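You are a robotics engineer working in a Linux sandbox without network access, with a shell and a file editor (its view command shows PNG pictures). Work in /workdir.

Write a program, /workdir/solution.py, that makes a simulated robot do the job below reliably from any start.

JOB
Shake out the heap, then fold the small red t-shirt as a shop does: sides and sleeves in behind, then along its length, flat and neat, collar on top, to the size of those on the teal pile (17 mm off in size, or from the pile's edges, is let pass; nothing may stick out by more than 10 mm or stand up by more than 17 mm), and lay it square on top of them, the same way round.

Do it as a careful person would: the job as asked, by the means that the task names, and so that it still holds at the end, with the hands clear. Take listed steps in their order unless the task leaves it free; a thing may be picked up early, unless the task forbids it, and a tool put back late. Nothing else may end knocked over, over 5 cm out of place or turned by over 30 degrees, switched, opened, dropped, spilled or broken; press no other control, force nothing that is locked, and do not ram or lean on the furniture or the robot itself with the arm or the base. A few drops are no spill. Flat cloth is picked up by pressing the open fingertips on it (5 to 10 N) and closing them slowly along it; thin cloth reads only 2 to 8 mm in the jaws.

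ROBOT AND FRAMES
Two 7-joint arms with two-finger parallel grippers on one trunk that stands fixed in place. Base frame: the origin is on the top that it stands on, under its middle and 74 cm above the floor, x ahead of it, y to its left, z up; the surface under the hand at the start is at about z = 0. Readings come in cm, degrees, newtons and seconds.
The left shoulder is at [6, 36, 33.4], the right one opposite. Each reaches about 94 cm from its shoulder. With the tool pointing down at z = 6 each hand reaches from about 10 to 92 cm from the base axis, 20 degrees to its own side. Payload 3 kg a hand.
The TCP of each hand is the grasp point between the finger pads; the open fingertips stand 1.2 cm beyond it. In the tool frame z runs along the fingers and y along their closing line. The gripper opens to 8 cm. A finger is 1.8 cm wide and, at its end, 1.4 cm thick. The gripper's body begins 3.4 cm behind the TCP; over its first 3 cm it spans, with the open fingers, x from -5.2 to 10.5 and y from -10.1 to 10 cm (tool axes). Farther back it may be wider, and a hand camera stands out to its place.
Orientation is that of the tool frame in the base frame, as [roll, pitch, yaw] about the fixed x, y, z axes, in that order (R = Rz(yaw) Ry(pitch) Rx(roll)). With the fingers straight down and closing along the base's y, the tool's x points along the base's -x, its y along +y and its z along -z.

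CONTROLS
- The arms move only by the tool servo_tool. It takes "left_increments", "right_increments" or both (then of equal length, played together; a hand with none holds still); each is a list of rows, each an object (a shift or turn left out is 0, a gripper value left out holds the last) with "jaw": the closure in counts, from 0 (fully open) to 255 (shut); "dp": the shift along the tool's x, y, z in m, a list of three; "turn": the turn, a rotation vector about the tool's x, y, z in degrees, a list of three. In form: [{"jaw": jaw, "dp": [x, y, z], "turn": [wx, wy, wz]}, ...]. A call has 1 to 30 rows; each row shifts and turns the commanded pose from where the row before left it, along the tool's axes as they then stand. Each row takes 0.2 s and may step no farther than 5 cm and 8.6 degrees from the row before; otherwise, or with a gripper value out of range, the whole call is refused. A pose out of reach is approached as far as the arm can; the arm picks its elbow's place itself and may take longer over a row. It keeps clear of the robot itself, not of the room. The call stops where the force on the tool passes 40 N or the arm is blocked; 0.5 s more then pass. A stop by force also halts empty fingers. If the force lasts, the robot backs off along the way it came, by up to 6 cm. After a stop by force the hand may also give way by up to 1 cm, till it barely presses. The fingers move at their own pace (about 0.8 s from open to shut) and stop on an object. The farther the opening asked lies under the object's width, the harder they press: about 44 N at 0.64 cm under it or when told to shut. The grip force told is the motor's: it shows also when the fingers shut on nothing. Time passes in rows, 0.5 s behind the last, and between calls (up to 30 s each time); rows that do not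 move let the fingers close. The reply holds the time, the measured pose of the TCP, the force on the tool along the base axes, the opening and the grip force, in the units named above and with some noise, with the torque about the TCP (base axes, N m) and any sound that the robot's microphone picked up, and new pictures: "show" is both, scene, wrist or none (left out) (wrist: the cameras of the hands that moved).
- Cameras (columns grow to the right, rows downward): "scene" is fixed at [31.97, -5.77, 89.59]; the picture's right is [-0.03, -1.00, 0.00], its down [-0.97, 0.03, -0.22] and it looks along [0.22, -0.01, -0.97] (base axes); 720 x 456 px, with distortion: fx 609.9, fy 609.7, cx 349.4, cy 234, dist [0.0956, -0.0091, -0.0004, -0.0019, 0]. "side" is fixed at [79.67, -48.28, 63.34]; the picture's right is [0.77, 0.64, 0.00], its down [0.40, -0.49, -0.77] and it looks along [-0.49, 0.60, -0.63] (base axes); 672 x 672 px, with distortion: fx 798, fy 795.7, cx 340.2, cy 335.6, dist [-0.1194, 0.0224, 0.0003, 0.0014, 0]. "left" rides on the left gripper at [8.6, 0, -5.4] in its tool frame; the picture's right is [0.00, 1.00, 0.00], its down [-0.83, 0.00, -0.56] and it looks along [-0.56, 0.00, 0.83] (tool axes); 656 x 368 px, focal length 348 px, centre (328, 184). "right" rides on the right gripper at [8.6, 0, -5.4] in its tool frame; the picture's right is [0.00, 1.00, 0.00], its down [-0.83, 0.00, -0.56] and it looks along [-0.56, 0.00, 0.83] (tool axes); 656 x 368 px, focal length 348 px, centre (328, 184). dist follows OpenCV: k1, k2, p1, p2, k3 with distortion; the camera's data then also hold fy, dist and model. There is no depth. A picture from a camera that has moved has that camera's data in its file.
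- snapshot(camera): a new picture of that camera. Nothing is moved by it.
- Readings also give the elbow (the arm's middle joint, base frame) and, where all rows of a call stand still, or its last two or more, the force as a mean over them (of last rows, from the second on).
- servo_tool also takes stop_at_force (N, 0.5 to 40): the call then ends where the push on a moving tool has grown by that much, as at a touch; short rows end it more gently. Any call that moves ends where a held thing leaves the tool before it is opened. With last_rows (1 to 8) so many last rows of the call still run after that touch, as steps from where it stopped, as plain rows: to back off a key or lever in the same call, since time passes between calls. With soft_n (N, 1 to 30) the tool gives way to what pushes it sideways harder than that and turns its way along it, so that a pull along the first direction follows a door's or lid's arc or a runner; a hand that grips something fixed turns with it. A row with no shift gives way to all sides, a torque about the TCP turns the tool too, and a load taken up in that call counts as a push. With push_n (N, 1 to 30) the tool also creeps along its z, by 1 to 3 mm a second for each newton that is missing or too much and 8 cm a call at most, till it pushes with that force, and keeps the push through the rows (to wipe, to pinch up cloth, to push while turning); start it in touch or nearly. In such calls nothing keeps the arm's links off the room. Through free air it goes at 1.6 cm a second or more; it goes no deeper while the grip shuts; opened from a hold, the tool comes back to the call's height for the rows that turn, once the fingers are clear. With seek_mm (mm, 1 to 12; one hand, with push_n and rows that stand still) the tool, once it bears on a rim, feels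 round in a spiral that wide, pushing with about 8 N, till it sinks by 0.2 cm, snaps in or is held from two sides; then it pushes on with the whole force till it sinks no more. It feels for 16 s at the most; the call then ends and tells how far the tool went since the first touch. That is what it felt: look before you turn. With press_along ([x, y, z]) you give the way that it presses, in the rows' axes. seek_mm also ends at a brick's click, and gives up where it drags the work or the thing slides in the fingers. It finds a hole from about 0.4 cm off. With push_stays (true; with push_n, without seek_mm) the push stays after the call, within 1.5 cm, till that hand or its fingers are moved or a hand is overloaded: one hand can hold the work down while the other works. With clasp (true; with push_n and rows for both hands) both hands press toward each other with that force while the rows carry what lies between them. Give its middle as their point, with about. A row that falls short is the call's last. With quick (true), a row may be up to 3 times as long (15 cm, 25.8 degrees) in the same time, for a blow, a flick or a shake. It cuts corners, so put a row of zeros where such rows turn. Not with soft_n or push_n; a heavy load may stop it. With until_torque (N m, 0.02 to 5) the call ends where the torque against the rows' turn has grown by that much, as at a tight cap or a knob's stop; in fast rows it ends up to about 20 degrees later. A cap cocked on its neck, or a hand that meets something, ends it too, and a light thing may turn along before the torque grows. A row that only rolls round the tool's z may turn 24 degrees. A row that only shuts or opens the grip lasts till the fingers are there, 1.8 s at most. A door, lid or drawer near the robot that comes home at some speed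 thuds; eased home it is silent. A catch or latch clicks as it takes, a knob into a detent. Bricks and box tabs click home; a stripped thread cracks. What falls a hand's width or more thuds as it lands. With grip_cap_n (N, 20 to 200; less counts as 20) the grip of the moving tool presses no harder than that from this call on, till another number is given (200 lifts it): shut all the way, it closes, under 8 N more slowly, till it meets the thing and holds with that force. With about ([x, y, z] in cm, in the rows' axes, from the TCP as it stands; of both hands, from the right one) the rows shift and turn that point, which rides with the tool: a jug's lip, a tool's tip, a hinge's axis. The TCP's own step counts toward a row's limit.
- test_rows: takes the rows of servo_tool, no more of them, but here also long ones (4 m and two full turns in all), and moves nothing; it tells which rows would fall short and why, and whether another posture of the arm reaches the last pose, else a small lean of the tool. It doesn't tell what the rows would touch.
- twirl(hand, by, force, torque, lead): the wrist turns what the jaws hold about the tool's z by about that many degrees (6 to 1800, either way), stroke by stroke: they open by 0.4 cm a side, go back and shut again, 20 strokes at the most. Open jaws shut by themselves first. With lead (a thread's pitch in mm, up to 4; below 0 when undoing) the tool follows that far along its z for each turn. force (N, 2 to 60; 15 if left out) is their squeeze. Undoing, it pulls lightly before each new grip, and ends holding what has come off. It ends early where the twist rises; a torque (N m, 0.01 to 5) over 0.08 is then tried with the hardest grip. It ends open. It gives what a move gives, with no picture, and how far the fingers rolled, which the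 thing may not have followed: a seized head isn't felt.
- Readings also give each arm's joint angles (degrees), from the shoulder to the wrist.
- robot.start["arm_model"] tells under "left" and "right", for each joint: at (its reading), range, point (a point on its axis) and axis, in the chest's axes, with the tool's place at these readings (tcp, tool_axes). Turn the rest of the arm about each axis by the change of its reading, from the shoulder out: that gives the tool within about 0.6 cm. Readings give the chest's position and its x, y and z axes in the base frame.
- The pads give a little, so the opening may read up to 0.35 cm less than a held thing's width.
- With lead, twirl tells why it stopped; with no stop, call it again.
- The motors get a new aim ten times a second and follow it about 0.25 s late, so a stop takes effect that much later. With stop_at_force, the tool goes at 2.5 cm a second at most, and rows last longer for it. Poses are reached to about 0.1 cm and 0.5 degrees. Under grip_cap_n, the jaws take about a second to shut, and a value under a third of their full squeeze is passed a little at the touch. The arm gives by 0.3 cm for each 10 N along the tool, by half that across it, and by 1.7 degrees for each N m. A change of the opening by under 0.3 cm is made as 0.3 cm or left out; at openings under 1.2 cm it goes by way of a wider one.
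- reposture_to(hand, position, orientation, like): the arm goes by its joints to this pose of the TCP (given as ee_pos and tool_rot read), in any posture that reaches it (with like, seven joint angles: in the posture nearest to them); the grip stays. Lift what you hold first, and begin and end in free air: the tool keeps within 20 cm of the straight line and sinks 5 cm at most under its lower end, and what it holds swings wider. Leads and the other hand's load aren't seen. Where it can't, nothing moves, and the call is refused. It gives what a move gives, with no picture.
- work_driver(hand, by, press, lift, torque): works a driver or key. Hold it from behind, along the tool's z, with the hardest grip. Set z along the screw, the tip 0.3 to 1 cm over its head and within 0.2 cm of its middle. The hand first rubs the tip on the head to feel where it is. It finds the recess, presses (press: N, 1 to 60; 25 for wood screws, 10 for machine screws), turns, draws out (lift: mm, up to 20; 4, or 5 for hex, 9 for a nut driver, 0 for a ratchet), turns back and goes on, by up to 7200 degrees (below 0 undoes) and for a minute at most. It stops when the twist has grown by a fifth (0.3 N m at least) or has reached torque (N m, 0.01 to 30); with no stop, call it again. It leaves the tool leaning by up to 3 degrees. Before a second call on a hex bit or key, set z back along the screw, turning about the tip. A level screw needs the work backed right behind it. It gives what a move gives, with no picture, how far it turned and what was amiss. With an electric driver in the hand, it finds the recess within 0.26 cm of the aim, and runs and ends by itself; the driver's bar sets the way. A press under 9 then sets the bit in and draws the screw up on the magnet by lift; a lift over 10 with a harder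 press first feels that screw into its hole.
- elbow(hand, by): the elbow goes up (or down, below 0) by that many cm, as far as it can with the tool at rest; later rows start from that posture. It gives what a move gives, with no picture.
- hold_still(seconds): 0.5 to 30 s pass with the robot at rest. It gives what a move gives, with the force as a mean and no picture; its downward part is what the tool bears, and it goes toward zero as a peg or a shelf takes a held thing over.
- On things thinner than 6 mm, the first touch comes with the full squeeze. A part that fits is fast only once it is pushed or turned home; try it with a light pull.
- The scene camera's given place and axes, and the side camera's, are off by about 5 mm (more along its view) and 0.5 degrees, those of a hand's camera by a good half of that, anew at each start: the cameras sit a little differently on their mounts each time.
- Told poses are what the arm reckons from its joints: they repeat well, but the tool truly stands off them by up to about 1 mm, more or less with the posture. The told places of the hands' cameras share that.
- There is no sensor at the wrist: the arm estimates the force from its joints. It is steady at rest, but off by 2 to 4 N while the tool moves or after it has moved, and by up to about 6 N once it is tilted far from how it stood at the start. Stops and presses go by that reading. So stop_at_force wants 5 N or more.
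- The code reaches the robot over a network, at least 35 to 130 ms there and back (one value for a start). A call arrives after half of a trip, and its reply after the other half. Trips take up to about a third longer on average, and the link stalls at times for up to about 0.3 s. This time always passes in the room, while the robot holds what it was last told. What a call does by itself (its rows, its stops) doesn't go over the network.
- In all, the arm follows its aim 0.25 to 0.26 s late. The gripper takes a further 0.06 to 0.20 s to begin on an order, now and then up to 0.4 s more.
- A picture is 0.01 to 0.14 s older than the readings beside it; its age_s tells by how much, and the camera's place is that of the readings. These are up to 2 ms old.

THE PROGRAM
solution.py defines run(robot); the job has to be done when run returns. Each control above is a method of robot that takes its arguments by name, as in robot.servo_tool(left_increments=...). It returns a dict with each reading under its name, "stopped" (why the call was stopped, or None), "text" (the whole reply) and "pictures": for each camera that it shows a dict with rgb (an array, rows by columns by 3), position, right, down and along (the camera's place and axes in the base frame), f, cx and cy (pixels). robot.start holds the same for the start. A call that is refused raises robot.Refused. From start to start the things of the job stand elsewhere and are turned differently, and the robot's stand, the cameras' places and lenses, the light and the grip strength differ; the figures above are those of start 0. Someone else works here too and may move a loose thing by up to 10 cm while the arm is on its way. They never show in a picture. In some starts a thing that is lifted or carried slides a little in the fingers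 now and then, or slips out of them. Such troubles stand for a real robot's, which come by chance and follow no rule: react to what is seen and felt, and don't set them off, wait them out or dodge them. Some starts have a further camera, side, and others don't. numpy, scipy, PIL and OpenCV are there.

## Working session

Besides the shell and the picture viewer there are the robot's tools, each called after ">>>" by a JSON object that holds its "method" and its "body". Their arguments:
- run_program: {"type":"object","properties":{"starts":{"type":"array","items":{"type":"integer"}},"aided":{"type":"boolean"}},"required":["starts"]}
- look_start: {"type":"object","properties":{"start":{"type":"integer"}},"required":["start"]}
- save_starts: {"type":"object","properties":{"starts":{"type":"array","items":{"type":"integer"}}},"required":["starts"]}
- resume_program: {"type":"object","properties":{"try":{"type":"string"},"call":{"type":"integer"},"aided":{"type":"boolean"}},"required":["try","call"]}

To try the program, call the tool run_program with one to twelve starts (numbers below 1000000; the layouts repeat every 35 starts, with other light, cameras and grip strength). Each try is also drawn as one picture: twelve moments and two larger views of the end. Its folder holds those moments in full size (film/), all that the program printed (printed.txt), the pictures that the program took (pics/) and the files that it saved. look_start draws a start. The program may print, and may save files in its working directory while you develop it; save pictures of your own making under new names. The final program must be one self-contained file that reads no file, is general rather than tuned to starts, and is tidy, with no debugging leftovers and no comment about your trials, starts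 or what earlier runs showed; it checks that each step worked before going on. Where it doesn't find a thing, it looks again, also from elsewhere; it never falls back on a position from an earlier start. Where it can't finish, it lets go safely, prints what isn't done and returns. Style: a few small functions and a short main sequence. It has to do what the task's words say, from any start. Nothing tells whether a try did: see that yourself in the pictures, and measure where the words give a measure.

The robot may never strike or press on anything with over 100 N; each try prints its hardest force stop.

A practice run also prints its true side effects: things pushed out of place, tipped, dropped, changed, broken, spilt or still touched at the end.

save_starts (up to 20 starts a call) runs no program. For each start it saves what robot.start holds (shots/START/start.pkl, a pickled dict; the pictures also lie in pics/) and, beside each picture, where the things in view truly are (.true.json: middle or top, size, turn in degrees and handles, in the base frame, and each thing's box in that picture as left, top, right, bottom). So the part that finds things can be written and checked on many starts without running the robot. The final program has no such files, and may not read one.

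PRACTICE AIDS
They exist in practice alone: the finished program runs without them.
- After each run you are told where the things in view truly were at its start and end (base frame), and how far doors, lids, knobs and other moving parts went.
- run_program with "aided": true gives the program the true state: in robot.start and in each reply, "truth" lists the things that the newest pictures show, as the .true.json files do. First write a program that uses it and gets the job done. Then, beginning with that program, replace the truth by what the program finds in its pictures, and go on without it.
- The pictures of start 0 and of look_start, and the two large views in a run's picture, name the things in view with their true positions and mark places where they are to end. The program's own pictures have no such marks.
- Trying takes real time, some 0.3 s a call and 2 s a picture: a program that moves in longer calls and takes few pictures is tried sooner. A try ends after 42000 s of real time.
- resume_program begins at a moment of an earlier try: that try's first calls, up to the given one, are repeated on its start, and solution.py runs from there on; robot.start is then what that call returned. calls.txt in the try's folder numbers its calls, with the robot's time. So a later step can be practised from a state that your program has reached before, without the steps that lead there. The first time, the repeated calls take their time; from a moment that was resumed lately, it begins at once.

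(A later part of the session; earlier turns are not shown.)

```bash
cd /workdir && sed -n 520,1000p solution.py
```

```text
    def reposture(self, hand, pose):
        """Take one hand to a pose by the joints, with the elbow up."""
        axes, bearing = tool_axes(pose), heading(pose[:2] - SHOULDERS[hand, :2])
        self.now = self.robot.reposture_to(
            hand=NAMES[hand], position=(pose[:3] - TIP * axes[2]).tolist(),
            orientation=Rotation.from_matrix(axes.T).as_euler("xyz", degrees=True).tolist(),
            like=np.array([-SIDES[hand] * bearing, 0, 0, 125, 0, 55, SIDES[hand] * (pose[3] - bearing)]).tolist())
        if self.now["stopped"]:
            raise Trouble("a move was cut short: %s" % self.now["stopped"])

    def jump(self, goal):
        """Take the empty hands to a station in free air, one after the other."""
        here, room = self.station(), self.room
        if here[:, 2].min() < 15:
            raised = moved(here, 4 * unit(MIDDLE - here[:, :2].mean(0)), np.maximum(here[:, 2], 18))
            with suppress(Trouble):
                self.go(eased(raised[None], room)[0])
        aside = np.array([parked(hand, room, goal[None, 1 - hand]) for hand in BOTH])
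        plans = [plan for hand in BOTH for plan in (
            [(hand, goal), (1 - hand, goal)], [(1 - hand, aside), (hand, goal), (1 - hand, goal)],
            [(hand, HOME), (1 - hand, aside), (hand, goal), (1 - hand, goal)])]
        for plan in sorted(plans, key=lambda plan: 2 * len(plan) + crowding(self.station(), plan)):
            with suppress(self.robot.Refused):
                for hand, station in plan:
                    if np.abs(self.pose(hand) - station[hand]).max() > 2:
                        self.reposture(hand, station[hand])
                return
        raise Trouble("the arms find no way to the next place")

    def raise_elbows(self, hands, sag):
        """Swing the elbows back up that stand farther than the sag from their highest place."""
        for hand in hands:
            if norm(arm_at(hand, self.pose(hand), EMPTY_ROOM)[0][3:5].mean(0) - self.now[NAMES[hand] + "_elbow"]) > sag:
                with suppress(self.robot.Refused):
                    self.now = self.robot.elbow(hand=NAMES[hand], by=20)

    def travel(self, goal, height, **options):
        """Go to a station by the clearest of several ways at the given height."""
        here, ways = self.station(), []
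        start, end = (poses(station, np.maximum(station[:, 2], height), station[:, 3]) for station in (here, goal))
        straight = start + np.linspace(0, 1, 9)[1:-1, None, None] * (end - start)
        for way in (straight, swing(start, end)):
            for detour in ((0, 0), MIDDLE - way[3, :, :2].mean(0), (10, 0)):
                ways.append(np.concatenate([[start], way + np.hanning(9)[1:-1, None, None] * np.r_[detour, 0, 0, 0, 0], [end]]))
        spread = [norm(way[:, LEFT, :2] - way[:, RIGHT, :2]) for way in ways]
        strain = np.array([np.abs(line - np.linspace(line[0], line[-1], len(line))).max() for line in spread])
        self.go(best_of(ways, self.room, -0.3 * strain - np.tile((0, 0.8, 0.8), 2)), goal, **options)

    def picture(self, hand):
        picture = self.robot.snapshot(camera=NAMES[hand])["pictures"][NAMES[hand]]
        return {key: np.asarray(picture[key]) for key in ("rgb", "position", "right", "down", "along", "f", "cx", "cy")}


# ---------------------------------------------------------------- finding things

Box = namedtuple("Box", "frame width length")  # the frame's origin is the middle
Room = namedtuple("Room", "table table_depth feet_depth free_depth air_depth tray_depth pile_top "
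                          "least_roll least_toe least_span", defaults=[-90, -180, 26])
EMPTY_ROOM = Room(None, None, None, None, np.full(MAP_XY.shape[:2], 99.0), np.full(MAP_XY.shape[:2], -99.0), 0.0)
PILE_TOP = 4.2  # a tray and two folded shirts
TRAY_RIM = 3.5  # how far the tray stands out round them at the most
TRAY_HALF = np.array([12.1, 13.6])
TRAY = trace(TRAY_HALF * [(1, 1), (1, -1), (-1, -1), (-1, 1), (1, 1)])

# Half the outline of a flat t-shirt of this cut, from the hem's middle round to the neck.
HEM_CORNER, ARMPIT, CUFF_LOW, CUFF_HIGH, SHOULDER, NECK_SIDE, NECK = HALF_SHIRT = np.array(
    [(15.9, 0), (15.9, 23.8), (20, 25), (24, 33), (14, 39.1), (5.2, 42.5), (0, 41.5)])
MIRROR = np.array([-1, 1])
SHIRT = trace(np.vstack([HALF_SHIRT, HALF_SHIRT[::-1] * MIRROR, HEM_CORNER]))
BODY = SHIRT[(SHIRT[:, 1] < ARMPIT[1] - 2) | (np.abs(SHIRT[:, 0]) < SHOULDER[0] - 1)]


def survey(rig, aside):
    """Pictures of the whole table from both hands."""
    pictures = []
    for tilt in (0, -23, -45):
        rig.jump(poses(np.array([[42, 20 + aside], [42, -20 - aside]]), 47, 0, np.array([tilt, 0])))
        pictures += [rig.picture(hand) for hand in BOTH]
    return pictures


def view_options(room, target, angle, distance, slant):
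    """For each way to look at a point [x, y, z] from two opposite sides: its merit, the hand and its two stations."""
    for hand, off, less, aside in product(BOTH, (0, 20, -20, 45, -45, 70, -70, 90), (0, 5, 10), (0, 8, -8)):
        yaws, lean = wrap(angle + off, middle_yaw(hand, target[:2]) - 90, 180) + np.array([0, 180]), slant - less
        pose = poses(target, target[2] + distance * np.cos(np.radians(lean)), yaws, (lean - CAMERA_SLANT) * direction(yaws))
        pose[:, :2] -= distance * np.sin(np.radians(lean)) * direction(yaws) + aside * direction(yaws[0] + 90)
        pose[:, :3] -= CAMERA_PLACE @ tool_axes(pose)
        path = one_hand(hand, pose, room)
        cost = abs(off) / 60 + less / 5 + abs(aside) / 6 + 0.01 * norm(target - SHOULDERS[hand])
        yield min(2 * margins(path, room).min(), 4) - cost, hand, path


def opposite_views(rig, target, angle, distance, slant):
    """Two pictures of a point by one hand, slanting in from opposite sides, best along the angle."""
    options = sorted(view_options(rig.room, target, angle, distance, slant), key=lambda option: -option[0])
    for _, hand, path in options[:24:6]:
        with suppress(Trouble):
            path, pictures = best_of([path], rig.room) if margins(path, rig.room).min() < 0 else path, []
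            for station in sorted(path, key=lambda station: abs(station - rig.station())[hand, 3]):
                rig.jump(station)
                pictures.append(balanced(rig.picture(hand), rig.room.table))
            return pictures
    raise Trouble("the cameras get no view of the work")


def box_round(mask, angle):
    """The least rectangle round a mask, with its length nearest to the given angle."""
    points = MAP_XY[mask]
    frames = [Frame(np.zeros(2), angle + turn) for turn in np.arange(-45, 45, 0.5)]
    ends = np.array([np.percentile(frame.local(points[::3]), (0.5, 99.5), axis=0) for frame in frames])
    frame = frames[np.argmin(np.diff(ends, axis=1).prod(-1))]
    low, high = np.percentile(frame.local(points), (0.05, 99.95), axis=0)
    return Box(Frame(frame.at((low + high) / 2), frame.angle), *(high - low + CELL))


def patch_in(pictures, test, z, where):
    return largest(opened(agreed(pictures, test, z) & where, 0.6))


def aligned(pictures, test, z, where):
    """Two opposite views, each moved half way to the other, which cancels the camera's mounting error."""
    masks = [patch_in([picture], test, z, where).astype(np.float32) for picture in pictures]
    both = np.logical_and(*(sample(picture, MAP_XY, z)[1] for picture in pictures)) & where
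    first, second = (np.where(both, 2 * mask - 1, 0).astype(np.float32) for mask in masks)
    match = cv2.matchTemplate(np.pad(first, 12), second * (depth_in(both) > 12 * CELL), cv2.TM_CCORR)
    shift = np.r_[CELL * (np.array(np.unravel_index(match.argmax(), match.shape)) - 12), 0]
    return [dict(picture, position=picture["position"] + k * shift) for picture, k in zip(pictures, (-0.5, 0.5))]


def measure_pile(pictures, where):
    """The top shirt of the pile; its frame points to the collar, which is the end with the blunt corners."""
    mask = patch_in(pictures, is_teal, PILE_TOP, where)
    require(area(mask) > 200, "the pile is not in view")
    box = box_round(mask, 0)
    whole = patch_in(aligned(pictures, is_teal, PILE_TOP - 1, where), is_teal, PILE_TOP - 1, where)
    fills = []
    for angle in box.frame.angle + np.arange(0, 360, 90):
        end = box_round(whole, angle)
        strip = np.stack(np.meshgrid(np.linspace(-0.45, 0.45, 30) * end.width, end.length / 2 - np.linspace(0.2, 2.5, 12)), -1)
        fills.append((lookup(whole, end.frame.at(strip)).mean() + (end.width > end.length), angle, end))
    _, angle, end = min(fills)
    return Box(Frame(box.frame.origin, angle), end.width, end.length)


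def room_round(table, pile):
    """What is free on the table, given the pile on its tray and the robot's feet."""
    tray = depth_in((np.abs(pile.frame.local(MAP_XY)) < np.divide(pile[1:], 2) + TRAY_RIM).all(-1))
    feet = (norm(MAP_XY[..., None, :] - COLUMNS[:, :2]) - COLUMNS[:, 3]).min(-1)
    air = np.maximum(depth_in(table) + 3, np.minimum(34 - np.abs(MAP_XY[..., 1]), 62 - MAP_XY[..., 0]))
    return Room(table, depth_in(table), feet, np.minimum(-tray - 0.5, feet), air, tray, 5.0)


def free_spot(room):
    """A place within easy reach with bare table all round."""
    spare = np.minimum(room.free_depth, room.table_depth)
    return MAP_XY.reshape(-1, 2)[(np.minimum(spare, 22) - 0.3 * norm(MAP_XY - MIDDLE)).argmax()]


def red_patch(pictures, table, z=0.3):
    mask = patch_in(pictures, is_red, z, depth_in(table) > -0.5)
    require(area(mask) > 80, "the red shirt is not in view")
    return mask


def corners_of(mask, reach):
    """The convex corners of a mask's outline, with how far the outline turns at each."""
    contour = max(cv2.findContours(mask.astype(np.uint8), cv2.RETR_EXTERNAL, cv2.CHAIN_APPROX_NONE)[0], key=len)
    points = MAP_XY[contour[:, 0, 1], contour[:, 0, 0]]
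    points = trace(np.vstack([points, points[:1]]), 0.25)[:-1]
    count = int(reach / 0.25)
    turn = wrap(heading(np.roll(points, -count, 0) - points) - heading(points - np.roll(points, count, 0)))
    turn *= np.sign(turn.sum())
    peaks = (turn >= np.max([np.roll(turn, k) for k in range(-count, count + 1)], 0)) & (turn > 25)
    return points[peaks], turn[peaks]


def is_new(pairs, tried):
    """Whether pairs of points differ from the pair that was tried last."""
    return norm(np.asarray(pairs)[..., None, :] - tried).min(-1, initial=np.inf).max(-1) > 7


def far_tips(mask, tried):
    """Pairs of tips that stick out of a crumpled shirt, the sharpest and farthest apart first."""
    tips, turn = corners_of(mask, 2.5)
    pairs = np.transpose(np.triu_indices(len(tips), 1))
    worth = norm(np.diff(tips[pairs], axis=1))[:, 0] + 0.03 * np.minimum(turn[pairs], 90).sum(1)
    worth += 30 * is_new(tips[pairs], tried)
    order = np.argsort(-worth)[:6]
    return tips[pairs[order]], worth[order]


def find_hem(mask, tried):
    """The best match of two square corners a hem's width apart: its frame, its width and its misfit."""
    depth, (tips, _), found = depth_in(mask), corners_of(mask, 3), [(None, 0, np.inf)]
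    for a in tips:
        for b in tips[np.abs(norm(tips - a) - 2 * HEM_CORNER[0] + 2) < 3.5]:
            frame, width = Frame((a + b) / 2, heading(a - b) - 90), norm(a - b)
            if lookup(depth, frame.at((0, 6))) > 0 and is_new((a, b), tried):
                rim = trace(np.array([(-1, 9), (-1, 0), (1, 0), (1, 9)]) * (width / 2, 1))
                misfit = [np.minimum(np.abs(lookup(depth, frame.at(line))), 3).mean() for line in (rim, SHIRT)]
                found.append((frame, width, misfit[0] + 0.2 * misfit[1] + 0.1 * abs(width - 2 * HEM_CORNER[0] + 2)))
    return min(found, key=lambda entry: entry[2])


def fitted(mask, frame, outline):
    """The frame, near the given one, in which an outline best follows the mask's edge."""
    depth = depth_in(mask)

    def misfit(change):
        points = Frame(frame.origin + change[:2], frame.angle + 2 * change[2]).at(outline)
        return np.minimum(np.abs(lookup(depth, points)), 2).mean()

    best = minimize(misfit, np.zeros(3), method="Nelder-Mead", options=dict(initial_simplex=np.eye(4, 3) * 1.5, xatol=0.02))
    return Frame(frame.origin + best.x[:2], frame.angle + 2 * best.x[2])


def edge_of(mask, frame, start, way):
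    """The last point of a mask on a line, in the frame's coordinates."""
    line = np.asarray(start, float) + np.arange(0, 45, 0.05)[:, None] * unit(way)
    return line[np.flatnonzero(np.r_[True, lookup(mask, frame.at(line))[1:]])[-1]]


def cuff_of(mask, frame, side):
    """The upper, outer corner of a sleeve, also where its end lies doubled over."""
    return max((edge_of(mask, frame, (0, v), (side, 0)) for v in range(29, 36)), key=lambda point: point @ (side, 0.5))


def misfit_of(mask, frame, outline, percent=90):
    """How far so much of an outline lies from the mask's edge at the most."""
    return np.percentile(np.abs(lookup(depth_in(mask), frame.at(outline))), percent)


def centred(mask, frame, places):
    """The frame along the middle of a folded shirt, and the shirt's widths at the places v."""
    edges = np.array([[edge_of(mask, frame, (0, v), (side, 0))[0] for side in SIDES] for v in places])
    slope, offset = np.polyfit(places, edges.mean(1), 1)
    return Frame(frame.at((offset, 0)), frame.angle + np.degrees(slope)), edges @ SIDES


def bounds_of(mask, frame):
    """The least and the greatest [u, v] of a mask."""
    return np.percentile(frame.local(MAP_XY[mask]), (0.05, 99.95), axis=0)


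def collar_of(mask, frame, room):
    """How far along the frame the collar's tips lie; beyond the table's edge the mask does not show them."""
    seen = lookup(room.table_depth, frame.at([NECK_SIDE, NECK_SIDE * MIRROR])).max() > 1
    return max(bounds_of(mask, frame)[1, 1], 0 if seen else NECK_SIDE[1] + 0.4)


def edges_of(mask, frame):
    """The least and the greatest [u, v] of the main run of a mask's four edges, whatever sticks out."""
    low, high = bounds_of(mask, frame)
    starts = [(low + high) / 2 + np.linspace(-0.4, 0.4, 17)[:, None] * (high - low) * (1 - way) for way in np.eye(2)]
    return np.array([[np.median([edge_of(mask, frame, start, sign * way) @ way for start in line])
                      for way, line in zip(np.eye(2), starts)] for sign in (-1, 1)])


def detail(picture, xy, z, fine, coarse):
    """The picture's fine pattern of light and dark on a grid of points."""
    brightness = np.log(sample(picture, xy, z)[0].sum(-1))
    return cv2.GaussianBlur(brightness, (0, 0), fine) - cv2.GaussianBlur(brightness, (0, 0), coarse)


def neckline_contrast(pictures, collar, z):
    """How clearly the deep arc of the front's neckline shows below the collar's tips."""
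    step, scores = 0.06, []
    xy = collar.at(np.stack(np.meshgrid(np.arange(-7, 7, step), np.arange(-11, -2, step)), -1))
    u = np.arange(-4, 4, step)
    shapes = product(np.arange(-7.6, -5, 0.1), (0.08, 0.1, 0.12, 0.14), np.arange(-1.5, 1.6, 0.25))
    lines = np.stack([(apex + 11 + bend * u ** 2, u + shift + 7) for apex, bend, shift in shapes], 1)
    rows, columns = (lines / step).astype(int)
    for picture in pictures:
        pattern = detail(picture, xy, z, 1.5, 6)
        pattern = np.clip(pattern / pattern[:int(7 / step)].std(), -3, 3)
        scores.append(-pattern[rows, columns].mean(1).min())
    return np.mean(scores)


def relief(pictures, xy, heights):
    """For each point, the height at which two pictures match best; not a number where they match at none."""
    matches = []
    for z in heights:
        first, second = (detail(picture, xy, z, 0.8, 4) for picture in pictures)
        both, *each = (cv2.GaussianBlur(product, (0, 0), 5) for product in (first * second, first ** 2, second ** 2))
        matches.append(cv2.GaussianBlur(both / np.sqrt(each[0] * each[1] + 1e-12), (0, 0), 6))
    return np.where(np.max(matches, 0) > 0.6, heights[np.argmax(matches, 0)], np.nan)


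def unevenness(pictures, mask, frame):
    """How far the highest part of a packet on the pile stands above most of it."""
    xy = frame.at(np.stack(np.meshgrid(*[np.arange(*ends, 0.08) for ends in bounds_of(mask, frame).T]), -1))
    first, second = pictures
    aside = unit(np.cross(first["position"] - second["position"], (0, 0, 1)))
    reliefs = [relief([first, dict(second, position=second["position"] + shift * aside)], xy, PILE_TOP + np.arange(0, 6, 0.1))
               for shift in np.linspace(-0.48, 0.48, 9)]
    heights = np.where(lookup(depth_in(mask), xy) > 1, min(reliefs, key=lambda found: np.isnan(found).sum()), np.nan)
    if np.isnan(heights).all():
        return 0.0
    return cv2.erode(np.nan_to_num(heights), np.ones((11, 11))).max() - np.nanmedian(heights)


def close_look(rig, frame, v, z, distance):
    """Two opposite pictures of the cloth that lies round the place v of the frame at the height z, and its mask."""
    pictures = opposite_views(rig, np.r_[frame.at((0, v)), z], frame.angle, distance, 18)
    pictures = aligned(pictures, is_red, z, rig.room.table)
    return pictures, red_patch(pictures, rig.room.table, z)


def look_at_pile(rig):
    tray = box_round(rig.room.tray_depth > 0, 0).frame
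    pictures = opposite_views(rig, np.r_[tray.origin, PILE_TOP], tray.angle + 45, 46, 25)
    return measure_pile(pictures, norm(MAP_XY - tray.origin) < 26)


def look_at_tray(rig, guess):
    """The frame of the tray that stands near the guessed one."""
    pictures = opposite_views(rig, np.r_[guess.origin, PILE_TOP], guess.angle + 45, 50, 18)
    near = (norm(MAP_XY - guess.origin) < 32) & rig.room.table & (rig.room.feet_depth > -1)
    mask = opened(agreed(aligned(pictures, is_tray, 0.8, near), is_tray, 0.8) & near, 0.6)
    grid = np.r_[guess.origin, guess.angle] + list(product(range(-16, 17), range(-16, 17), range(-15, 16, 5)))
    best = grid[np.minimum(np.abs(lookup(depth_in(mask), frames_of(grid).at(TRAY))), 2).sum(1).argmin()]
    tray = fitted(mask, Frame(best[:2], best[2]), TRAY)
    require(misfit_of(mask, tray, TRAY, 60) < 0.8, "the tray is not in view")
    return tray


# ---------------------------------------------------------------- the paths of each step
# The functions take a frame, or many at once, and give both ways of sharing the work between the hands.

HEM_INSET = 1.6  # how far from its corners the hem is held
HEM_HALF = HEM_CORNER[0] - HEM_INSET
GRIP_HALF = 7.0  # how far from its middle the hem is held once the sides are in
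CARRY_HALF = 5.9  # the same for the packet's fold; held farther out, the sides swing out as it hangs
PACKET_BITE = 4.0  # so much of the fold goes between the fingers; with less, its inner layers slip out
SHORTER = 2.3  # the packet grows by this much as it hangs and is patted down
CREASE = 1.3  # the thick fold forms this far beyond the middle of the hands' way
PUT_DROP, PUT_ON, TAPER = 3.2, 0.7, (-0.1, 1.0)
Lay = namedtuple("Lay", "merit frame way next_way half")
FOLDING = 2  # the next way after the last lay; 0 and 1 are the ways to pick up the hem


def either_way(a, b, a_z, b_z, angle):
    """Paths with the left hand on a, and on b; a lies to the left of b, seen along the angle."""
    return np.stack([facing_hands(a, b, a_z, b_z, wrap(angle)), facing_hands(b, a, b_z, a_z, wrap(angle + 180))])


def paired(frame, a, b, turn=0):
    """Paths through two lines of [u, v, z]; a lies to the left of b, seen along the frame after the turn."""
    return either_way(frame.at(a[:, :2]), frame.at(b[:, :2]), a[:, 2], b[:, 2], frame.angle + turn)


def abreast(frame, half, v, z):
    """Paths with the hands side by side, across the frame."""
    line = np.stack(np.broadcast_arrays(half, np.asarray(v, float), z), -1)
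    return paired(frame, line, line * (-1, 1, 1))


def pick_paths(frame, half=HEM_HALF, v=0.6):
    """Up from the table and toward the middle."""
    paths = abreast(frame, half, v, np.array([0, 18, 40]))
    paths[..., :2] += np.array([0, 0.3, 0.7])[:, None, None] * (MIDDLE - paths[..., :2].mean(-2, keepdims=True))
    return paths


def lay_paths(frame, half):
    """Slanting down and backward, so that the cloth trails out along the frame, and one station for the way out."""
    return abreast(frame, half, (47.5, 32.4, 17.6, 6, 2.8, 0), (41, 27.4, 14.2, 2.6, 1, 8))


def arcs(grips, creases, way, arch, thickness, count, opening=3.5):
    """For each grip, the line of [u, v, z] from where the open fingers are set down, over its crease, and out again."""
    turn = np.linspace(0, np.pi, count)[:, None]
    reach = ((creases - grips) @ way)[:, None, None]
    lines = np.concatenate([grips[:, None] + way * reach * (1 - np.cos(turn)), thickness + arch * reach * np.sin(turn)], -1)
    lines[:, 0] = np.c_[grips - opening / 2 * way, (0, 0)]
    return np.concatenate([lines, lines[:, -1:] + np.r_[4 * way, 5]], 1)


def side_fold_paths(frame, side, grips, width, thickness, *details):
    """The first grip is at the sleeve, the second at the hem, where the crease runs farther in."""
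    creases = side * np.array([[width / 2 + TAPER[0], 0], [width / 2 - TAPER[1], 0]])
    return paired(frame, *arcs(grips, creases, np.array([-side, 0]), 0.75, thickness, *details), -90)


def single_paths(frame, line, room):
    """Paths of either hand alone through a line of [u, v, z], with its fingers closing across the frame."""
    xy = frame.at(line[:, :2])
    return np.stack([one_hand(hand, poses(xy, line[:, 2], wrap(frame.angle, middle_yaw(hand, xy.mean(0)), 180)), room)
                     for hand in BOTH])


def length_fold_paths(frame, grips, crease, *details):
    return paired(frame, *arcs(grips, np.array([0, crease]), np.array([0, 1]), 0.6, 2.2, *details))


def transfer_paths(fold, bite, length, pile):
    """Up from the packet's fold, and down on the pile the other way, which turns the packet over.

    The hanging ends sweep in low over the pile's edge, so that they trail and do not double under.
    """
    hang, target = length - bite + 1.8, Frame(pile.frame.origin, pile.frame.angle + 180)
    up = np.array([(bite / 2 - 0.75, 0), (bite + 0.1 * hang, 5), (bite + hang / 2, 0.7 * hang), (bite + 0.6 * hang, hang + 8)])
    down = np.array([(-hang - 2, hang + 7), (-hang - 2.5, hang), (3.5 - hang, hang - 2.5), (-3, PUT_DROP + 0.6), (0, PUT_DROP)])
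    down += length / 2 - bite + PUT_ON, PILE_TOP
    return abreast(fold, CARRY_HALF, *up.T), abreast(target, CARRY_HALF, *down.T)


def slide_paths(tray, shift, room):
    """Paths on the tray's rim and their margins: each hand pushing from behind, then each hand pulling from ahead."""
    paths = []
    for (turn, tilt, inset, period), hand in product(((180, 20, 0.3, 360), (0, 0, 0.6, 180)), BOTH):
        side = wrap(tray.angle, heading(shift) + turn, 90)
        rim = tray.origin + (np.abs(direction(side - tray.angle + 90)) @ TRAY_HALF - inset) * direction(side)
        yaw = wrap(side + 180, middle_yaw(hand, rim + shift / 2), period)
        paths.append(one_hand(hand, poses(np.linspace(rim, rim + shift, 28), 1.6, yaw, -tilt * direction(side)), room))
    return paths, margins(np.array(paths), room._replace(pile_top=-1)).min(1)


def carrying(room):
    """The room for carrying the packet: its sides swing out if the hands point apart, and elbows if arms bend tightly."""
    return room._replace(least_roll=-4, least_toe=24, least_span=31)


def merits_of(paths, room):
    return eased(paths, room, -18)[1]


def spare_room(frames, outline, depth):
    return reduce(np.minimum, (lookup(depth, frames.at([point]))[..., 0] for point in outline))


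def places_for(outline, room):
    """Rows of [x, y, angle], spread over the table, where an outline lies on free wood and the hands come near its foot."""
    grid = np.stack(np.meshgrid(np.arange(10, 80, 2.5), np.arange(-60, 60, 2.5), np.arange(-180, 180, 10)), -1)
    grid = CHANCE.permutation(grid.reshape(-1, 3))
    spare = spare_room(frames_of(grid), outline, np.minimum(room.free_depth, room.table_depth))
    grid = grid[spare >= min(0.5, np.sort(spare)[-150])]
    near = margins(abreast(frames_of(grid), HEM_HALF, (2.2,), 0), room).max((0, 2))
    return grid[near >= min(-10, np.sort(near)[-50])][:600]


def tray_shifts(pile, room):
    """The shifts of the tray that a hand can make and undo, none first, each with its cost and the pile and room after it."""
    yield np.zeros(2), 0, pile, room
    for distance, turn in product((7, 14, 21), (0, 90, 180, 270)):
        shift = distance * direction(pile.frame.angle + turn)
        there = Frame(pile.frame.origin + shift, pile.frame.angle)
        reach = min(slide_paths(pile.frame, shift, room)[1].max(), slide_paths(there, -shift, room)[1][:2].max())
        if reach > LEAST_MERIT and spare_room(there, TRAY, np.minimum(room.table_depth + 2, room.feet_depth)) > 0:
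            yield (shift, 1 + 0.1 * distance - 0.3 * min(reach, 0), pile._replace(frame=there),
                   room_round(room.table, Box(there, pile.width + 1, pile.length + 1)))


def helpful_shift(pile, room, rate):
    """The shift of the tray, mostly none, after which the pile and the room get the best rating."""
    best, chosen = -np.inf, None
    for shift, cost, *after in tray_shifts(pile, room):
        merit = min(rate(*after), 0) if best < -cost else -np.inf
        if merit - cost > best and (chosen is None or merit > LEAST_MERIT):
            best, chosen = merit - cost, shift
    return chosen


def best_put(pile, room):
    """With the tray slid to suit: how well either way of holding the packet lays it on the pile, the shift and the room."""
    options = []
    for shift, cost, there, other in tray_shifts(pile, room):
        put = transfer_paths(there.frame, PACKET_BITE, pile.length - SHORTER, there)[1]
        options.append((merits_of(put, carrying(other)) - cost, shift, other))
    return max(options, key=lambda option: min(option[0].max(), LEAST_MERIT))


def room_beside(fold, pile, room):
    """By how much a hand that slides the tray has room between it and the packet."""
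    packet = trace(np.array([(-0.5, 0), (0.5, 0), (0.5, 1), (-0.5, 1), (-0.5, 0)]) * pile[1:], 4)
    return spare_room(fold, packet, -room.tray_depth) - 7


def fold_merits(frames, pile, room, put, shift, put_room):
```

```bash
cd /workdir && sed -n 1000,1487p solution.py
```

```text
def fold_merits(frames, pile, room, put, shift, put_room):
    """How well the arms can fold a shirt that lies in these frames and take it to the pile."""
    crease = NECK_SIDE[1] - pile.length + SHORTER
    fold = Frame(frames.at((0, crease)), frames.angle)
    steps = [length_fold_paths(frames, np.array([(GRIP_HALF, 2), (-GRIP_HALF, 2)]), crease - CREASE, 2)]
    for side in SIDES:
        steps.append(side_fold_paths(frames, side, np.array([(22.5, 29.5), (14.5, 1.5)]) * (side, 1), pile.width, 1, 2))
    lift = merits_of(transfer_paths(fold, PACKET_BITE, pile.length - SHORTER, pile)[0][..., ::3, :, :], carrying(put_room))
    transfer = np.minimum(lift.T, np.where(put == put.max(), np.inf, put)).max(-1)
    if shift.any():
        transfer = np.minimum(transfer, room_beside(fold, pile, put_room))
    merits = np.array([transfer] + [merits_of(paths, room).max(0) for paths in steps])
    return 0.8 * merits.min(0) + 0.2 * merits.mean(0)


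def best_lays(room, outline, half, rate):
    """The best frame for each way to lay the shirt and each way to go on; `rate` gives their spare room and later merits."""
    grid = places_for(outline, room)
    for scatter in (2, 1, 0.5, 0):
        (spare, sequels), laying = rate(frames_of(grid)), merits_of(lay_paths(frames_of(grid), half), room)[:, None]
        merits = 0.8 * np.minimum(np.minimum(laying, sequels), spare) + 0.1 * (laying + sequels + np.minimum(spare, 4))
        best = grid[merits.argmax(-1)]
        grid = (best + scatter * np.vstack([np.zeros(3), CHANCE.normal(0, (1, 1, 3), (24, 3))])[:, None, None]).reshape(-1, 3)
    return [Lay(merits[index].max(), Frame(best[index][:2], best[index][2]), *index, half)
            for index in np.ndindex(best.shape[:2])]


def lays_by_hem(pile, room):
    """Where the shirt can be laid flat by its hem: to be taken up afresh, and to be folded."""
    outline = np.minimum(SHIRT, SHOULDER[1])  # the collar may stand out over the table's edge
    put = best_put(pile, room)
    room = room._replace(tray_depth=room.tray_depth + 0.5)  # the cloth does not land just where it should

    def rate(frames):
        spare = [spare_room(frames, SHIRT * (1, 1.05), room.free_depth) - 1, spare_room(frames, outline, room.table_depth),
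                 spare_room(frames, SHIRT, room.table_depth) / 3 + 1.7]
        return np.min(spare, 0), np.vstack([merits_of(pick_paths(frames), room), fold_merits(frames, pile, room, *put)])

    lays = best_lays(room, outline[::3], HEM_HALF + 0.5, rate)
    return [lay for lay in lays if lay.next_way != FOLDING], [lay for lay in lays if lay.next_way == FOLDING]


def lays_to_spread(room):
    """Where the shirt can be laid by its sleeves so that both hands then reach its hem."""
    outline = trace(np.array([(-21, 0), (21, 0), (15, 12), (15, 34), (-15, 34), (-15, 12), (-21, 0)]), 4)
    depth = np.minimum(room.free_depth, room.table_depth + 1)

    def rate(frames):
        spare = np.minimum(spare_room(frames, outline, depth), spare_room(frames, [(-12, 44), (12, 44)], depth) / 2 + 4)
        return spare, merits_of(pick_paths(Frame(frames.at((0, 27)), frames.angle + 180)), room)

    return best_lays(room, outline, 23, rate)


# ---------------------------------------------------------------- handling cloth

def approach(rig, station, opening, hands=BOTH):
    """Bring the empty hands down to a station from the roomiest place above it."""
    apart, shifts = station[:, :2] - station[::-1, :2], np.vstack([(0, 0), 5 * direction(np.arange(0, 360, 45))])
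    above = np.array([moved(station, shift) for shift in shifts])
    above[..., :2] += np.clip(30 - norm(apart), 0, 4)[:, None] * unit(apart)
    above[..., 2] += 15
    above = eased(np.where(np.isin(BOTH, hands)[:, None], above, station), rig.room)[0]
    costs = 0.1 * norm(shifts) + 0.02 * norm(above[..., 4:]).sum(1)
    rig.jump(above[np.argmax(np.minimum(margins(above, rig.room), 4) - costs)])
    if lookup(rig.room.tray_depth, station[hands, :2]).max() > -20:
        rig.go(moved(station, z=station[:, 2] + 5), hands=hands, opening=opening)
        rig.go(station, hands=hands, step=0.9)
    else:
        rig.go(moved(station, z=station[:, 2] + 3), station, hands=hands, opening=opening)


def press(rig, hands):
    """Press the fingertips down until they sink no farther."""
    for rows in (7, 4, 6, 6, 6):
        here = rig.station()
        rig.play([here] * rows, hands, push_n=7)
        if (here - rig.station())[:, 2].max() < 0.15:
            return


def pinch(rig, station, opening, toward, clear=1.0, hands=BOTH, down_to=np.inf, least=EMPTY_GAP):
    """Press the open fingertips on the cloth at a station and close them along it; tells whether they hold it.

    While they close, the hands shift by half the opening times `toward`: one finger then stands still.
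    """
    start = station.copy()
    start[hands, :3] -= clear * tool_axes(start)[hands, 2]
    approach(rig, start, opening, hands)
    press(rig, hands)
    here, shut = rig.station(), np.linspace(0, 1, 7)
    here[:, 2] = np.minimum(here[:, 2], down_to + 0.015 * norm(here[:, 4:]))
    path = [moved(here, k * opening / 2 * toward) for k in np.r_[shut, 1, 1, 1]]
    rig.play(path, hands, dict(enumerate(opening * (1 - shut))))
    for _ in range(3):
        rig.play([moved(rig.station(), z=here[:, 2] + 1)], hands, {0: 0})
        if not rig.now["stopped"]:
            break
    if rig.gaps(hands).min() > least:
        return True
    let_go(rig, -toward, 1, hands=hands)
    return False


def let_go(rig, way, sweep, opening=2.4, hands=BOTH):
    """Open the fingers the way that the cloth is to fall, sweep on to lay its edge over, and rise."""
    here = rig.station()
    steps = [(k * opening / 2, 0) for k in (0.33, 0.67, 1)]
    steps += [(opening / 2 + k * sweep, z) for k, z in ((0.3, 0), (0.65, 0), (1, 0.2), (1.3, 1.5), (1.3, 5), (1.3, 8))]
    path = [moved(here, shift * way, here[:, 2] + z) for shift, z in steps]
    for _ in range(3):
        rig.play(path, hands, dict(enumerate(np.linspace(rig.gaps(hands).max(), opening, 4)[1:])))
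        if rig.gaps(hands).min() > opening - 0.5 or not rig.is_at(here, hands):
            break
    if not rig.is_at(path[-1], hands):
        with suppress(Trouble):
            rig.go(path[-1], hands=hands, opening=opening)
    require(rig.gaps(hands).min() > opening - 0.5, "the fingers do not open")


def shake_and_lay(rig, lay, sweep):
    """Pull the hanging shirt taut between the hands, shake it, and lay it down."""
    half = min(norm(np.diff(rig.station()[:, :2], axis=0))[0] / 2, lay.half - 1)
    spots = [abreast(lay.frame, np.r_[half, [lay.half] * 3], v + np.array([0, 0, -5, 5]), 47)[lay.way]
             for v in (40, 29, 18)]
    slack, taut = best_of(spots, rig.room, (0.4, 0.2, 0))[:2]
    rig.travel(slack, 47)
    rig.raise_elbows(BOTH, 9)
    rig.go(taut, step=0.5, stop_at_force=5)
    rig.check_hold()
    here = rig.station()
    flick = np.r_[5 * direction(lay.frame.angle), 2, 0, 0, 0]
    half = norm(np.diff(here[:, :2], axis=0))[0] / 2 - (0.5 if rig.now["stopped"] else 0.1)
    here[:, :2] = here[:, :2].mean(0) + half * unit(here[:, :2] - here[:, :2].mean(0))
    rig.play([here + k * flick for k in (0, 1, -1, 1, -1, 0, 0, 0)], quick=True)
    rig.check_hold()
    rig.go(eased(lay_paths(lay.frame, half)[lay.way, :-1], rig.room)[0], step=3.5)
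    rig.check_hold()
    let_go(rig, -direction(lay.frame.angle), sweep, 4)


def spread_by_tips(rig, mask, tried, inset, lay):
    """Take the shirt by two far tips and lay it out, which lets its hem fall free; tells whether it was laid."""
    pairs, worth = far_tips(mask, tried)
    paths = [path for a, b in pairs for path in pick_paths(Frame((a + b) / 2, heading(a - b) - 90), norm(a - b) / 2 - inset, 0)]
    if not paths or merits_of(np.array(paths), rig.room).max() < -2:
        fetch(rig, mask)
        return False
    path = best_of(paths, rig.room, np.repeat(2 * worth + CHANCE.normal(0, 0.5, len(worth)), 2))
    if not pinch(rig, path[0], 3.5, np.array([0.1, 0]), clear=3):
        return False
    rig.go(path[1:])
    shake_and_lay(rig, lay, 0)
    return True


def fold_over(rig, path, way, opening):
    """Pinch the cloth at the start of a path, carry it over and lay it down; tells whether the fingers got hold of it."""
    if not pinch(rig, path[0], opening, way):
        return False
    rig.go(path[1:-1], step=1.6)
    rig.check_hold()
    let_go(rig, way, 2)
    return True


def alone(frame, line, room):
    """The better hand's path through a line of [u, v, z], and that hand."""
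    paths, merits = eased(single_paths(frame, np.asarray(line, float), room), room)
    hand = int(np.argmax(merits - 0.02 * np.abs(norm(frame.at(line[0][:2]) - SHOULDERS[:, :2]) - 50)))
    return paths[hand], (hand,)


def fetch(rig, mask):
    """Carry the shirt with one hand to a free place."""
    room = rig.room
    spot, goal = MAP_XY.reshape(-1, 2)[(depth_in(mask) + np.minimum(np.abs(room.tray_depth), 6)).argmax()], free_spot(room)
    top, far = room.pile_top * (lookup(room.tray_depth, spot) > -4), norm(goal - spot)
    line = [(0, 0, top), (0, far / 3, 42), (0, far - 6, 42), (0, far + 6, 4)]
    path, hands = alone(Frame(spot, heading(goal - spot)), line, room)
    if pinch(rig, moved(path[0], z=path[0, :, 2] - top), 4, np.array([0.1, 0]), 3.5 + top, hands):
        rig.go(path[1:], hands=hands)
        let_go(rig, unit(goal - spot), 0, 5, hands)


def pat(rig, frame, lines, z, opening=2.0, spacing=4.0):
    """Press the cloth down to the height z, spot by spot along a polyline of [u, v]."""
    spots = trace(lines, spacing)[:, ::-1] * MIRROR
    path, hands = alone(Frame(frame.origin, frame.angle + 90), np.pad(spots, ((0, 0), (0, 1))), rig.room._replace(pile_top=-1))
    path[..., 4:] = path[norm(path[..., 4:]).sum(1).argmax(), :, 4:]
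    approach(rig, moved(path[0], z=np.maximum(path[0, :, 2], z + 3.5)), opening, hands)
    for first in range(0, len(path), 6):
        rig.go(moved(rig.station(), z=z + 3.5), moved(path[first], z=z + 3.5), hands=hands)
        path[..., 3:] = rig.station()[:, 3:]
        rig.play([moved(spot, z=z + up) for spot in path[first:first + 6] for up in (3.5, 0.8, 0, 0, 3.5)], hands)
        require(not rig.now["stopped"], "the patting was cut short")


def slide_tray(rig, shift, may_pull):
    """Slide the tray along one of its axes by pressing on its rim, and look where it has gone."""
    before = look_at_tray(rig, rig.pile.frame)
    paths, found = slide_paths(before, shift, rig.room)
    choice = np.argmax(np.minimum(found, 0) + 0.01 * found - np.repeat((0, 3 if may_pull else np.inf), 2))
    path, hands = paths[choice], (choice % 2,)
    approach(rig, path[0], 8, hands)
    pressing = dict(push_n=10, press_along=(-tool_axes(path[0, hands[0]])[:, 2]).tolist())
    rig.play([rig.station()] * 8, hands, **pressing)
    rig.play(rig.station() + path - path[0], hands, **pressing)
    rig.tray_shift += shift
    rig.go(moved(rig.station(), z=16), hands=hands)
    after = look_at_tray(rig, Frame(before.origin + 0.75 * shift, before.angle))
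    rig.tray_shift += after.origin - before.origin - shift
    frame = Frame(after.at(before.local(rig.pile.frame.origin)), rig.pile.frame.angle + after.angle - before.angle)
    rig.pile = rig.pile._replace(frame=frame)
    rig.room = room_round(rig.room.table, rig.pile)


# ---------------------------------------------------------------- the steps of the job

Plans = namedtuple("Plans", "spread regrip fold")
NO_POINTS = np.zeros((0, 2))
ATTEMPTS = 6  # at the whole job
ROUNDS = 10  # of shaking and laying in each attempt
LEAST_SPAN = 17.8  # a sleeve that reaches out less far is tucked under
ROUNDING = 0.5  # the pile's rounded edges make it look smaller by this much
COLLAR_TIPS = 0.7  # they stand out beyond the shoulders by the shirt's cut


def look_round(rig):
    """Find the table, the pile and the red shirt's mask, and take the shirt off the pile if it lies there."""
    for aside in (0, 8, -4, 0):
        pictures = survey(rig, aside)
        table = find_table(pictures) if rig.room.table is None else rig.room.table
        pictures = [balanced(picture, table) for picture in pictures]
        teal, red = (patch_in(pictures, test, 3.5, table) for test in (is_teal, is_red))
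        if area(red) < 60:
            continue
        if area(teal) > 320 or (area(teal) > 200 and depth_in(teal)[red].max() < -3):
            rig.room = room_round(table, box_round(teal, 0))
            if area(red) < 500:  # a heap is tall, and seems larger than it is unless it is seen from behind as well
                with suppress(Trouble):
                    pictures += opposite_views(rig, np.r_[MAP_XY[red].mean(0), 0], 0, 48, 20)
            return red_patch(pictures, table)
        if aside or rig.pile is not None:
            rig.room = room_round(table, box_round(teal | red, 0))
            fetch(rig, red)
    raise Trouble("the red shirt and the pile are not both in view")


def make_plans(rig):
    """Where to lay the shirt; None if the tray first had to be slid out of the way."""
    found = []

    def rate(pile, room):
        found.append(lays_by_hem(pile, room))
        return max(lay.merit for lay in found[-1][1]) + 0.5

    rig.pile = look_at_pile(rig)
    shift = helpful_shift(rig.pile, rig.room, rate)
    regrips, folds = found[0]
    if shift.any():
        slide_tray(rig, shift, may_pull=True)
        return None
    if max(lay.merit for lay in folds) < 3 * LEAST_MERIT:
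        raise NoRoom("there is no room on the table where both arms can fold the shirt")
    return Plans(lays_to_spread(rig.room), regrips, folds)


def pile_has_moved(rig):
    return norm(rig.pile.frame.origin - MAP_XY[rig.room.tray_depth > 0].mean(0)) > 2


def promise(lay, plans, face_down=False):
    """The merit of a lay with those that follow; the last has to turn the shirt over, so that its sleeves fall outward."""
    if face_down:
        sequel = max(promise(later, plans) for later in plans.regrip if later.way != lay.next_way)
        return min(lay.merit, sequel) - 0.8
    return min(lay.merit, plans.fold[1 - lay.next_way].merit) + 0.05 * lay.merit


def next_hem_lay(picks, face_down, plans):
    """The way to pick the hem and the lay to put it down; changing the way turns the shirt over."""
    options = [(min(picks[1 - lay.way] + 1, lay.merit) + 0.6, 1 - lay.way, lay) for lay in plans.fold if not face_down]
    for lay, way in product(plans.regrip, BOTH):
        options.append((min(picks[way] + 1, promise(lay, plans, face_down == (way == lay.way))), way, lay))
    return max(options, key=lambda option: option[0] + 0.01 * option[2].merit)[1:]


def lies_face_down(rig, frame, mask):
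    collar = Frame(frame.at((0, max(collar_of(mask, frame, rig.room), NECK_SIDE[1]))), frame.angle)
    pictures = opposite_views(rig, np.r_[collar.at((0, -5)), 0], frame.angle, 32, 15)
    return neckline_contrast(pictures, collar, 0.4) < 1.1


def look_at_spread(rig, frame):
    """The frame and mask of the shirt that was just laid, and how far its sleeves reach out; None for that if it is askew."""
    _, mask = close_look(rig, frame, 23, 0.3, 62)
    outline = BODY[lookup(rig.room.table_depth, frame.at(BODY)) > 1]
    frame = fitted(mask, frame, outline)
    spans = np.array([side * cuff_of(mask, frame, side)[0] for side in SIDES])
    flat = misfit_of(mask, frame, outline) < 1.2 and collar_of(mask, frame, rig.room) > NECK[1] + 0.2
    return frame, mask, spans if flat else None


def shake_out(rig):
    """Shake the shirt and lay it until it lies flat and face down where it can be folded; returns its frame and mask."""
    plans, face_down, tried, misses = None, None, NO_POINTS, 0
    for count in range(ROUNDS):
        mask = look_round(rig)
        if plans is None or pile_has_moved(rig):
            plans = make_plans(rig)
        if plans is None:
            continue
        hem, width, misfit = find_hem(mask, tried)
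        if misfit > CHANCE.uniform(1.3, 1.8):
            lay = max(plans.spread, key=lambda lay: promise(lay, plans) if count < 2 else lay.merit + CHANCE.uniform(0, 1.5))
            face_down, misses = None, misses + 1
            if spread_by_tips(rig, mask, tried, 0.4 + 1.2 * misses, lay):
                tried, misses = rig.station()[:, :2], 0
            continue
        paths, picks = eased(pick_paths(hem, width / 2 - HEM_INSET), rig.room)
        if picks.max() < LEAST_MERIT:
            tried, face_down = paths[0, 0, :, :2], None
            continue
        way, lay = next_hem_lay(picks, face_down, plans)
        if not pinch(rig, paths[way, 0], 3.2, direction(hem.angle)):
            continue
        rig.go(paths[way, 1:])
        shake_and_lay(rig, lay, 2 * (way != lay.way))
        tried, face_down = rig.station()[:, :2] if misfit > 1 else NO_POINTS, None
        frame, mask, spans = look_at_spread(rig, lay.frame)
        if spans is None:
            continue
        tried, face_down = NO_POINTS, lies_face_down(rig, frame, mask)
        if face_down and lay.next_way == FOLDING and spans.min() > LEAST_SPAN:
            return frame, mask
    raise Trouble("the shirt does not come to lie flat")


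def fold_side(rig, frame, mask, side):
    """Fold one side and its sleeve in over the back; returns the new mask."""
    thickness = np.array([1.5 + 0.6 * (side < 0), 1.5])[:, None, None]  # the second sleeve comes to lie on the first
    for bite in (2.2, 2.6, 3.0):
        mask = mask & (rig.room.tray_depth < -2.5)
        hem = edge_of(mask, frame, (side * 12, 10), (0, -1))[1]
        corner = edge_of(mask, frame, (0, hem + 2.5), (side, 0))
        grips = np.array([cuff_of(mask, frame, side) - (side * (bite + 0.6), 1), corner - (side * bite, 1.1)])
        path = best_of(side_fold_paths(frame, side, grips, rig.pile.width, thickness, 9, bite + 1.2), rig.room)
        folded = fold_over(rig, path, direction(frame.angle - 90 * side), bite + 1.2)
        _, mask = close_look(rig, frame, 21, 0.5, 60)
        if folded:
            break
    edges = np.array([edge_of(mask, frame, (0, v), (side, 0))[0] for v in (4, 12, 20, 28, 36)])
    require(np.abs(side * edges - rig.pile.width / 2).max() < 2.5, "a side is not folded in straight")
    return mask


def fold_length(rig, frame, mask):
    """Fold the hem up to the collar; returns the frame of the fold and the packet's length."""
    pile = rig.pile
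    for bite in (2.4, 2.8, 3.2):
        frame, _ = centred(mask, frame, np.arange(4, 38, 3))
        grips = np.array([edge_of(mask, frame, (side * GRIP_HALF, 10), (0, -1)) + (0, bite) for side in SIDES])
        end = collar_of(mask, frame, rig.room)
        crease = end - pile.length + SHORTER
        path = best_of(length_fold_paths(frame, grips, crease - CREASE, 9, bite + 1.2), rig.room)
        if fold_over(rig, path, direction(frame.angle), bite + 1.2):
            break
        _, mask = close_look(rig, frame, 21, 0.5, 60)
    _, mask = close_look(rig, frame, crease + pile.length / 2, 1.2, 42)
    frame, widths = centred(mask, frame, crease + np.linspace(0.15, 0.75, 7) * pile.length)
    start, top = bounds_of(mask, frame)[:, 1]
    require(max(abs(widths.max() - pile.width), abs(start - crease), top - end - 2.5) < 2, "the packet has the wrong size")
    return Frame(frame.at((0, start)), frame.angle), end - start


def bring_pile_in_reach(rig, fold, length):
    """Look where the pile is now, and slide its tray if the hands cannot lay the packet on it there."""
    def rate(pile, room):
        merit = merits_of(np.concatenate(transfer_paths(fold, PACKET_BITE, length, pile), 1), carrying(room)).max()
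        return merit if pile is rig.pile else min(merit, room_beside(fold, pile, room))

    rig.pile = look_at_pile(rig)
    if pile_has_moved(rig):
        rig.room = room_round(rig.room.table, rig.pile)
        rig.pile = look_at_pile(rig)
    for _ in range(2):
        shift = helpful_shift(rig.pile, rig.room, rate)
        if not shift.any():
            return
        slide_tray(rig, shift, may_pull=True)


def stack(rig, fold, length):
    """Take the packet by all layers of its fold and lay it on the pile, collar up."""
    room, rig.room = rig.room, carrying(rig.room)
    for bite, down_to, least in ((PACKET_BITE, 0.8, 0.55), (PACKET_BITE + 0.4, 0.7, 0.5), (PACKET_BITE + 0.4, 0.7, 0.3)):
        lift, put = transfer_paths(fold, bite, length, rig.pile)
        path = best_of(np.concatenate([lift, put], 1), rig.room, least=LEAST_MERIT - 2)
        lift, put = np.split(path, [lift.shape[1]])
        if pinch(rig, lift[0], bite + 1.5, direction(fold.angle), 2.2, BOTH, down_to, least):
            break
    else:
        raise Trouble("the fingers do not get hold of the packet")
    put[..., :2] -= 1.8 * np.radians(put[..., 4:]).mean(1, keepdims=True)  # the cloth leaves tilted fingers aslant
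    rig.go(lift[1:], step=2)
    rig.travel(put[0], lift[-1, 0, 2], step=2)
    rig.check_hold()
    rig.go(put[1:], step=1.6)
    rig.check_hold()
    let_go(rig, -direction(rig.pile.frame.angle), 0, 3)
    rig.room = room


def flatten(rig):
    """Pat the shirt on the pile down."""
    lines = [(8, 7), (8, -9), (4, -9), (4, 7), (0, 5), (0, -8), (-4, -9), (-4, 7), (-8, 7), (-8, -9)]
    with suppress(Trouble):  # the last check tells whether it lies flat
        pat(rig, rig.pile.frame, lines, PILE_TOP + 1.5)


def check_stack(rig):
    """Measure the shirt on the pile against what is let pass."""
    frame, *size = rig.pile
    pictures, mask = close_look(rig, frame, 0, PILE_TOP + 1.2, 42)
    bounds, edges = bounds_of(mask, frame), edges_of(mask, frame)
    off = bounds - np.outer((-0.5, 0.5), np.add(size, ROUNDING))
    bare = patch_in(pictures, is_teal, PILE_TOP - 1, rig.room.table) & (depth_in(mask) < -2.5)
    collar = Frame(frame.at((bounds[:, 0].mean(), bounds[1, 1])), frame.angle)
    require(area(bare) < 4 and np.abs(off).max() < 1.7, "the shirt is not square on the pile")
    require(np.abs(off[1] - off[0]).max() < 1.7, "the shirt is not of the pile's size")
    require((np.abs(bounds - edges) < [[1, 1], [1, 1 + COLLAR_TIPS]]).all(), "a part of the shirt sticks out")
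    require(unevenness(pictures, mask, frame) < 1.6, "a part of the shirt stands up")
    require(neckline_contrast(pictures, collar, PILE_TOP + 1.6) > 0.9, "the collar is not on top")


def put_tray_back(rig):
    """Push the tray back to where it stood, if it was slid away."""
    for _ in range(4):
        if norm(rig.tray_shift) < 2:
            return
        way = direction(wrap(rig.pile.frame.angle, heading(-rig.tray_shift), 90))
        slide_tray(rig, -(rig.tray_shift @ way) * way, may_pull=False)
    require(norm(rig.tray_shift) < 4, "the tray is not back in its place")


def set_down(rig):
    """Put whatever the hands still hold on the table, and take them clear of it."""
    here, hands = rig.station(), tuple(hand for hand in BOTH if EMPTY_GAP < rig.gaps()[hand] < 1.5)
    if hands and here[hands, 2].min() > 14:
        low = moved(here, free_spot(rig.room) - here[hands, :2].mean(0), 14)
        with suppress(Trouble):
            rig.go(eased(low[None], rig.room)[0], hands=hands if norm(here[0, :2] - here[1, :2]) > 50 else BOTH, step=3)
    if hands:
        let_go(rig, np.zeros(2), 0, 4, hands)
    rig.jump(HOME)


def do_job(rig):
    frame, mask = shake_out(rig)
    for side in SIDES:
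        mask = fold_side(rig, frame, mask, side)
    fold, length = fold_length(rig, frame, mask)
    bring_pile_in_reach(rig, fold, length)
    stack(rig, fold, length)
    flatten(rig)
    put_tray_back(rig)
    check_stack(rig)


def run(robot):
    rig = Rig(robot)
    for _ in range(ATTEMPTS):
        try:
            do_job(rig)
            print("The red shirt lies folded on the pile.")
            return
        except (Trouble, robot.Refused) as trouble:
            print("Setback:", trouble)
            with suppress(Trouble, robot.Refused):
                set_down(rig)
            if isinstance(trouble, NoRoom):
                break
    print("Not done: the red shirt does not lie neatly folded on the pile.")
    try:
        put_tray_back(rig)
    except (Trouble, robot.Refused):
        print("Not done: the tray is not back in its place.")
```

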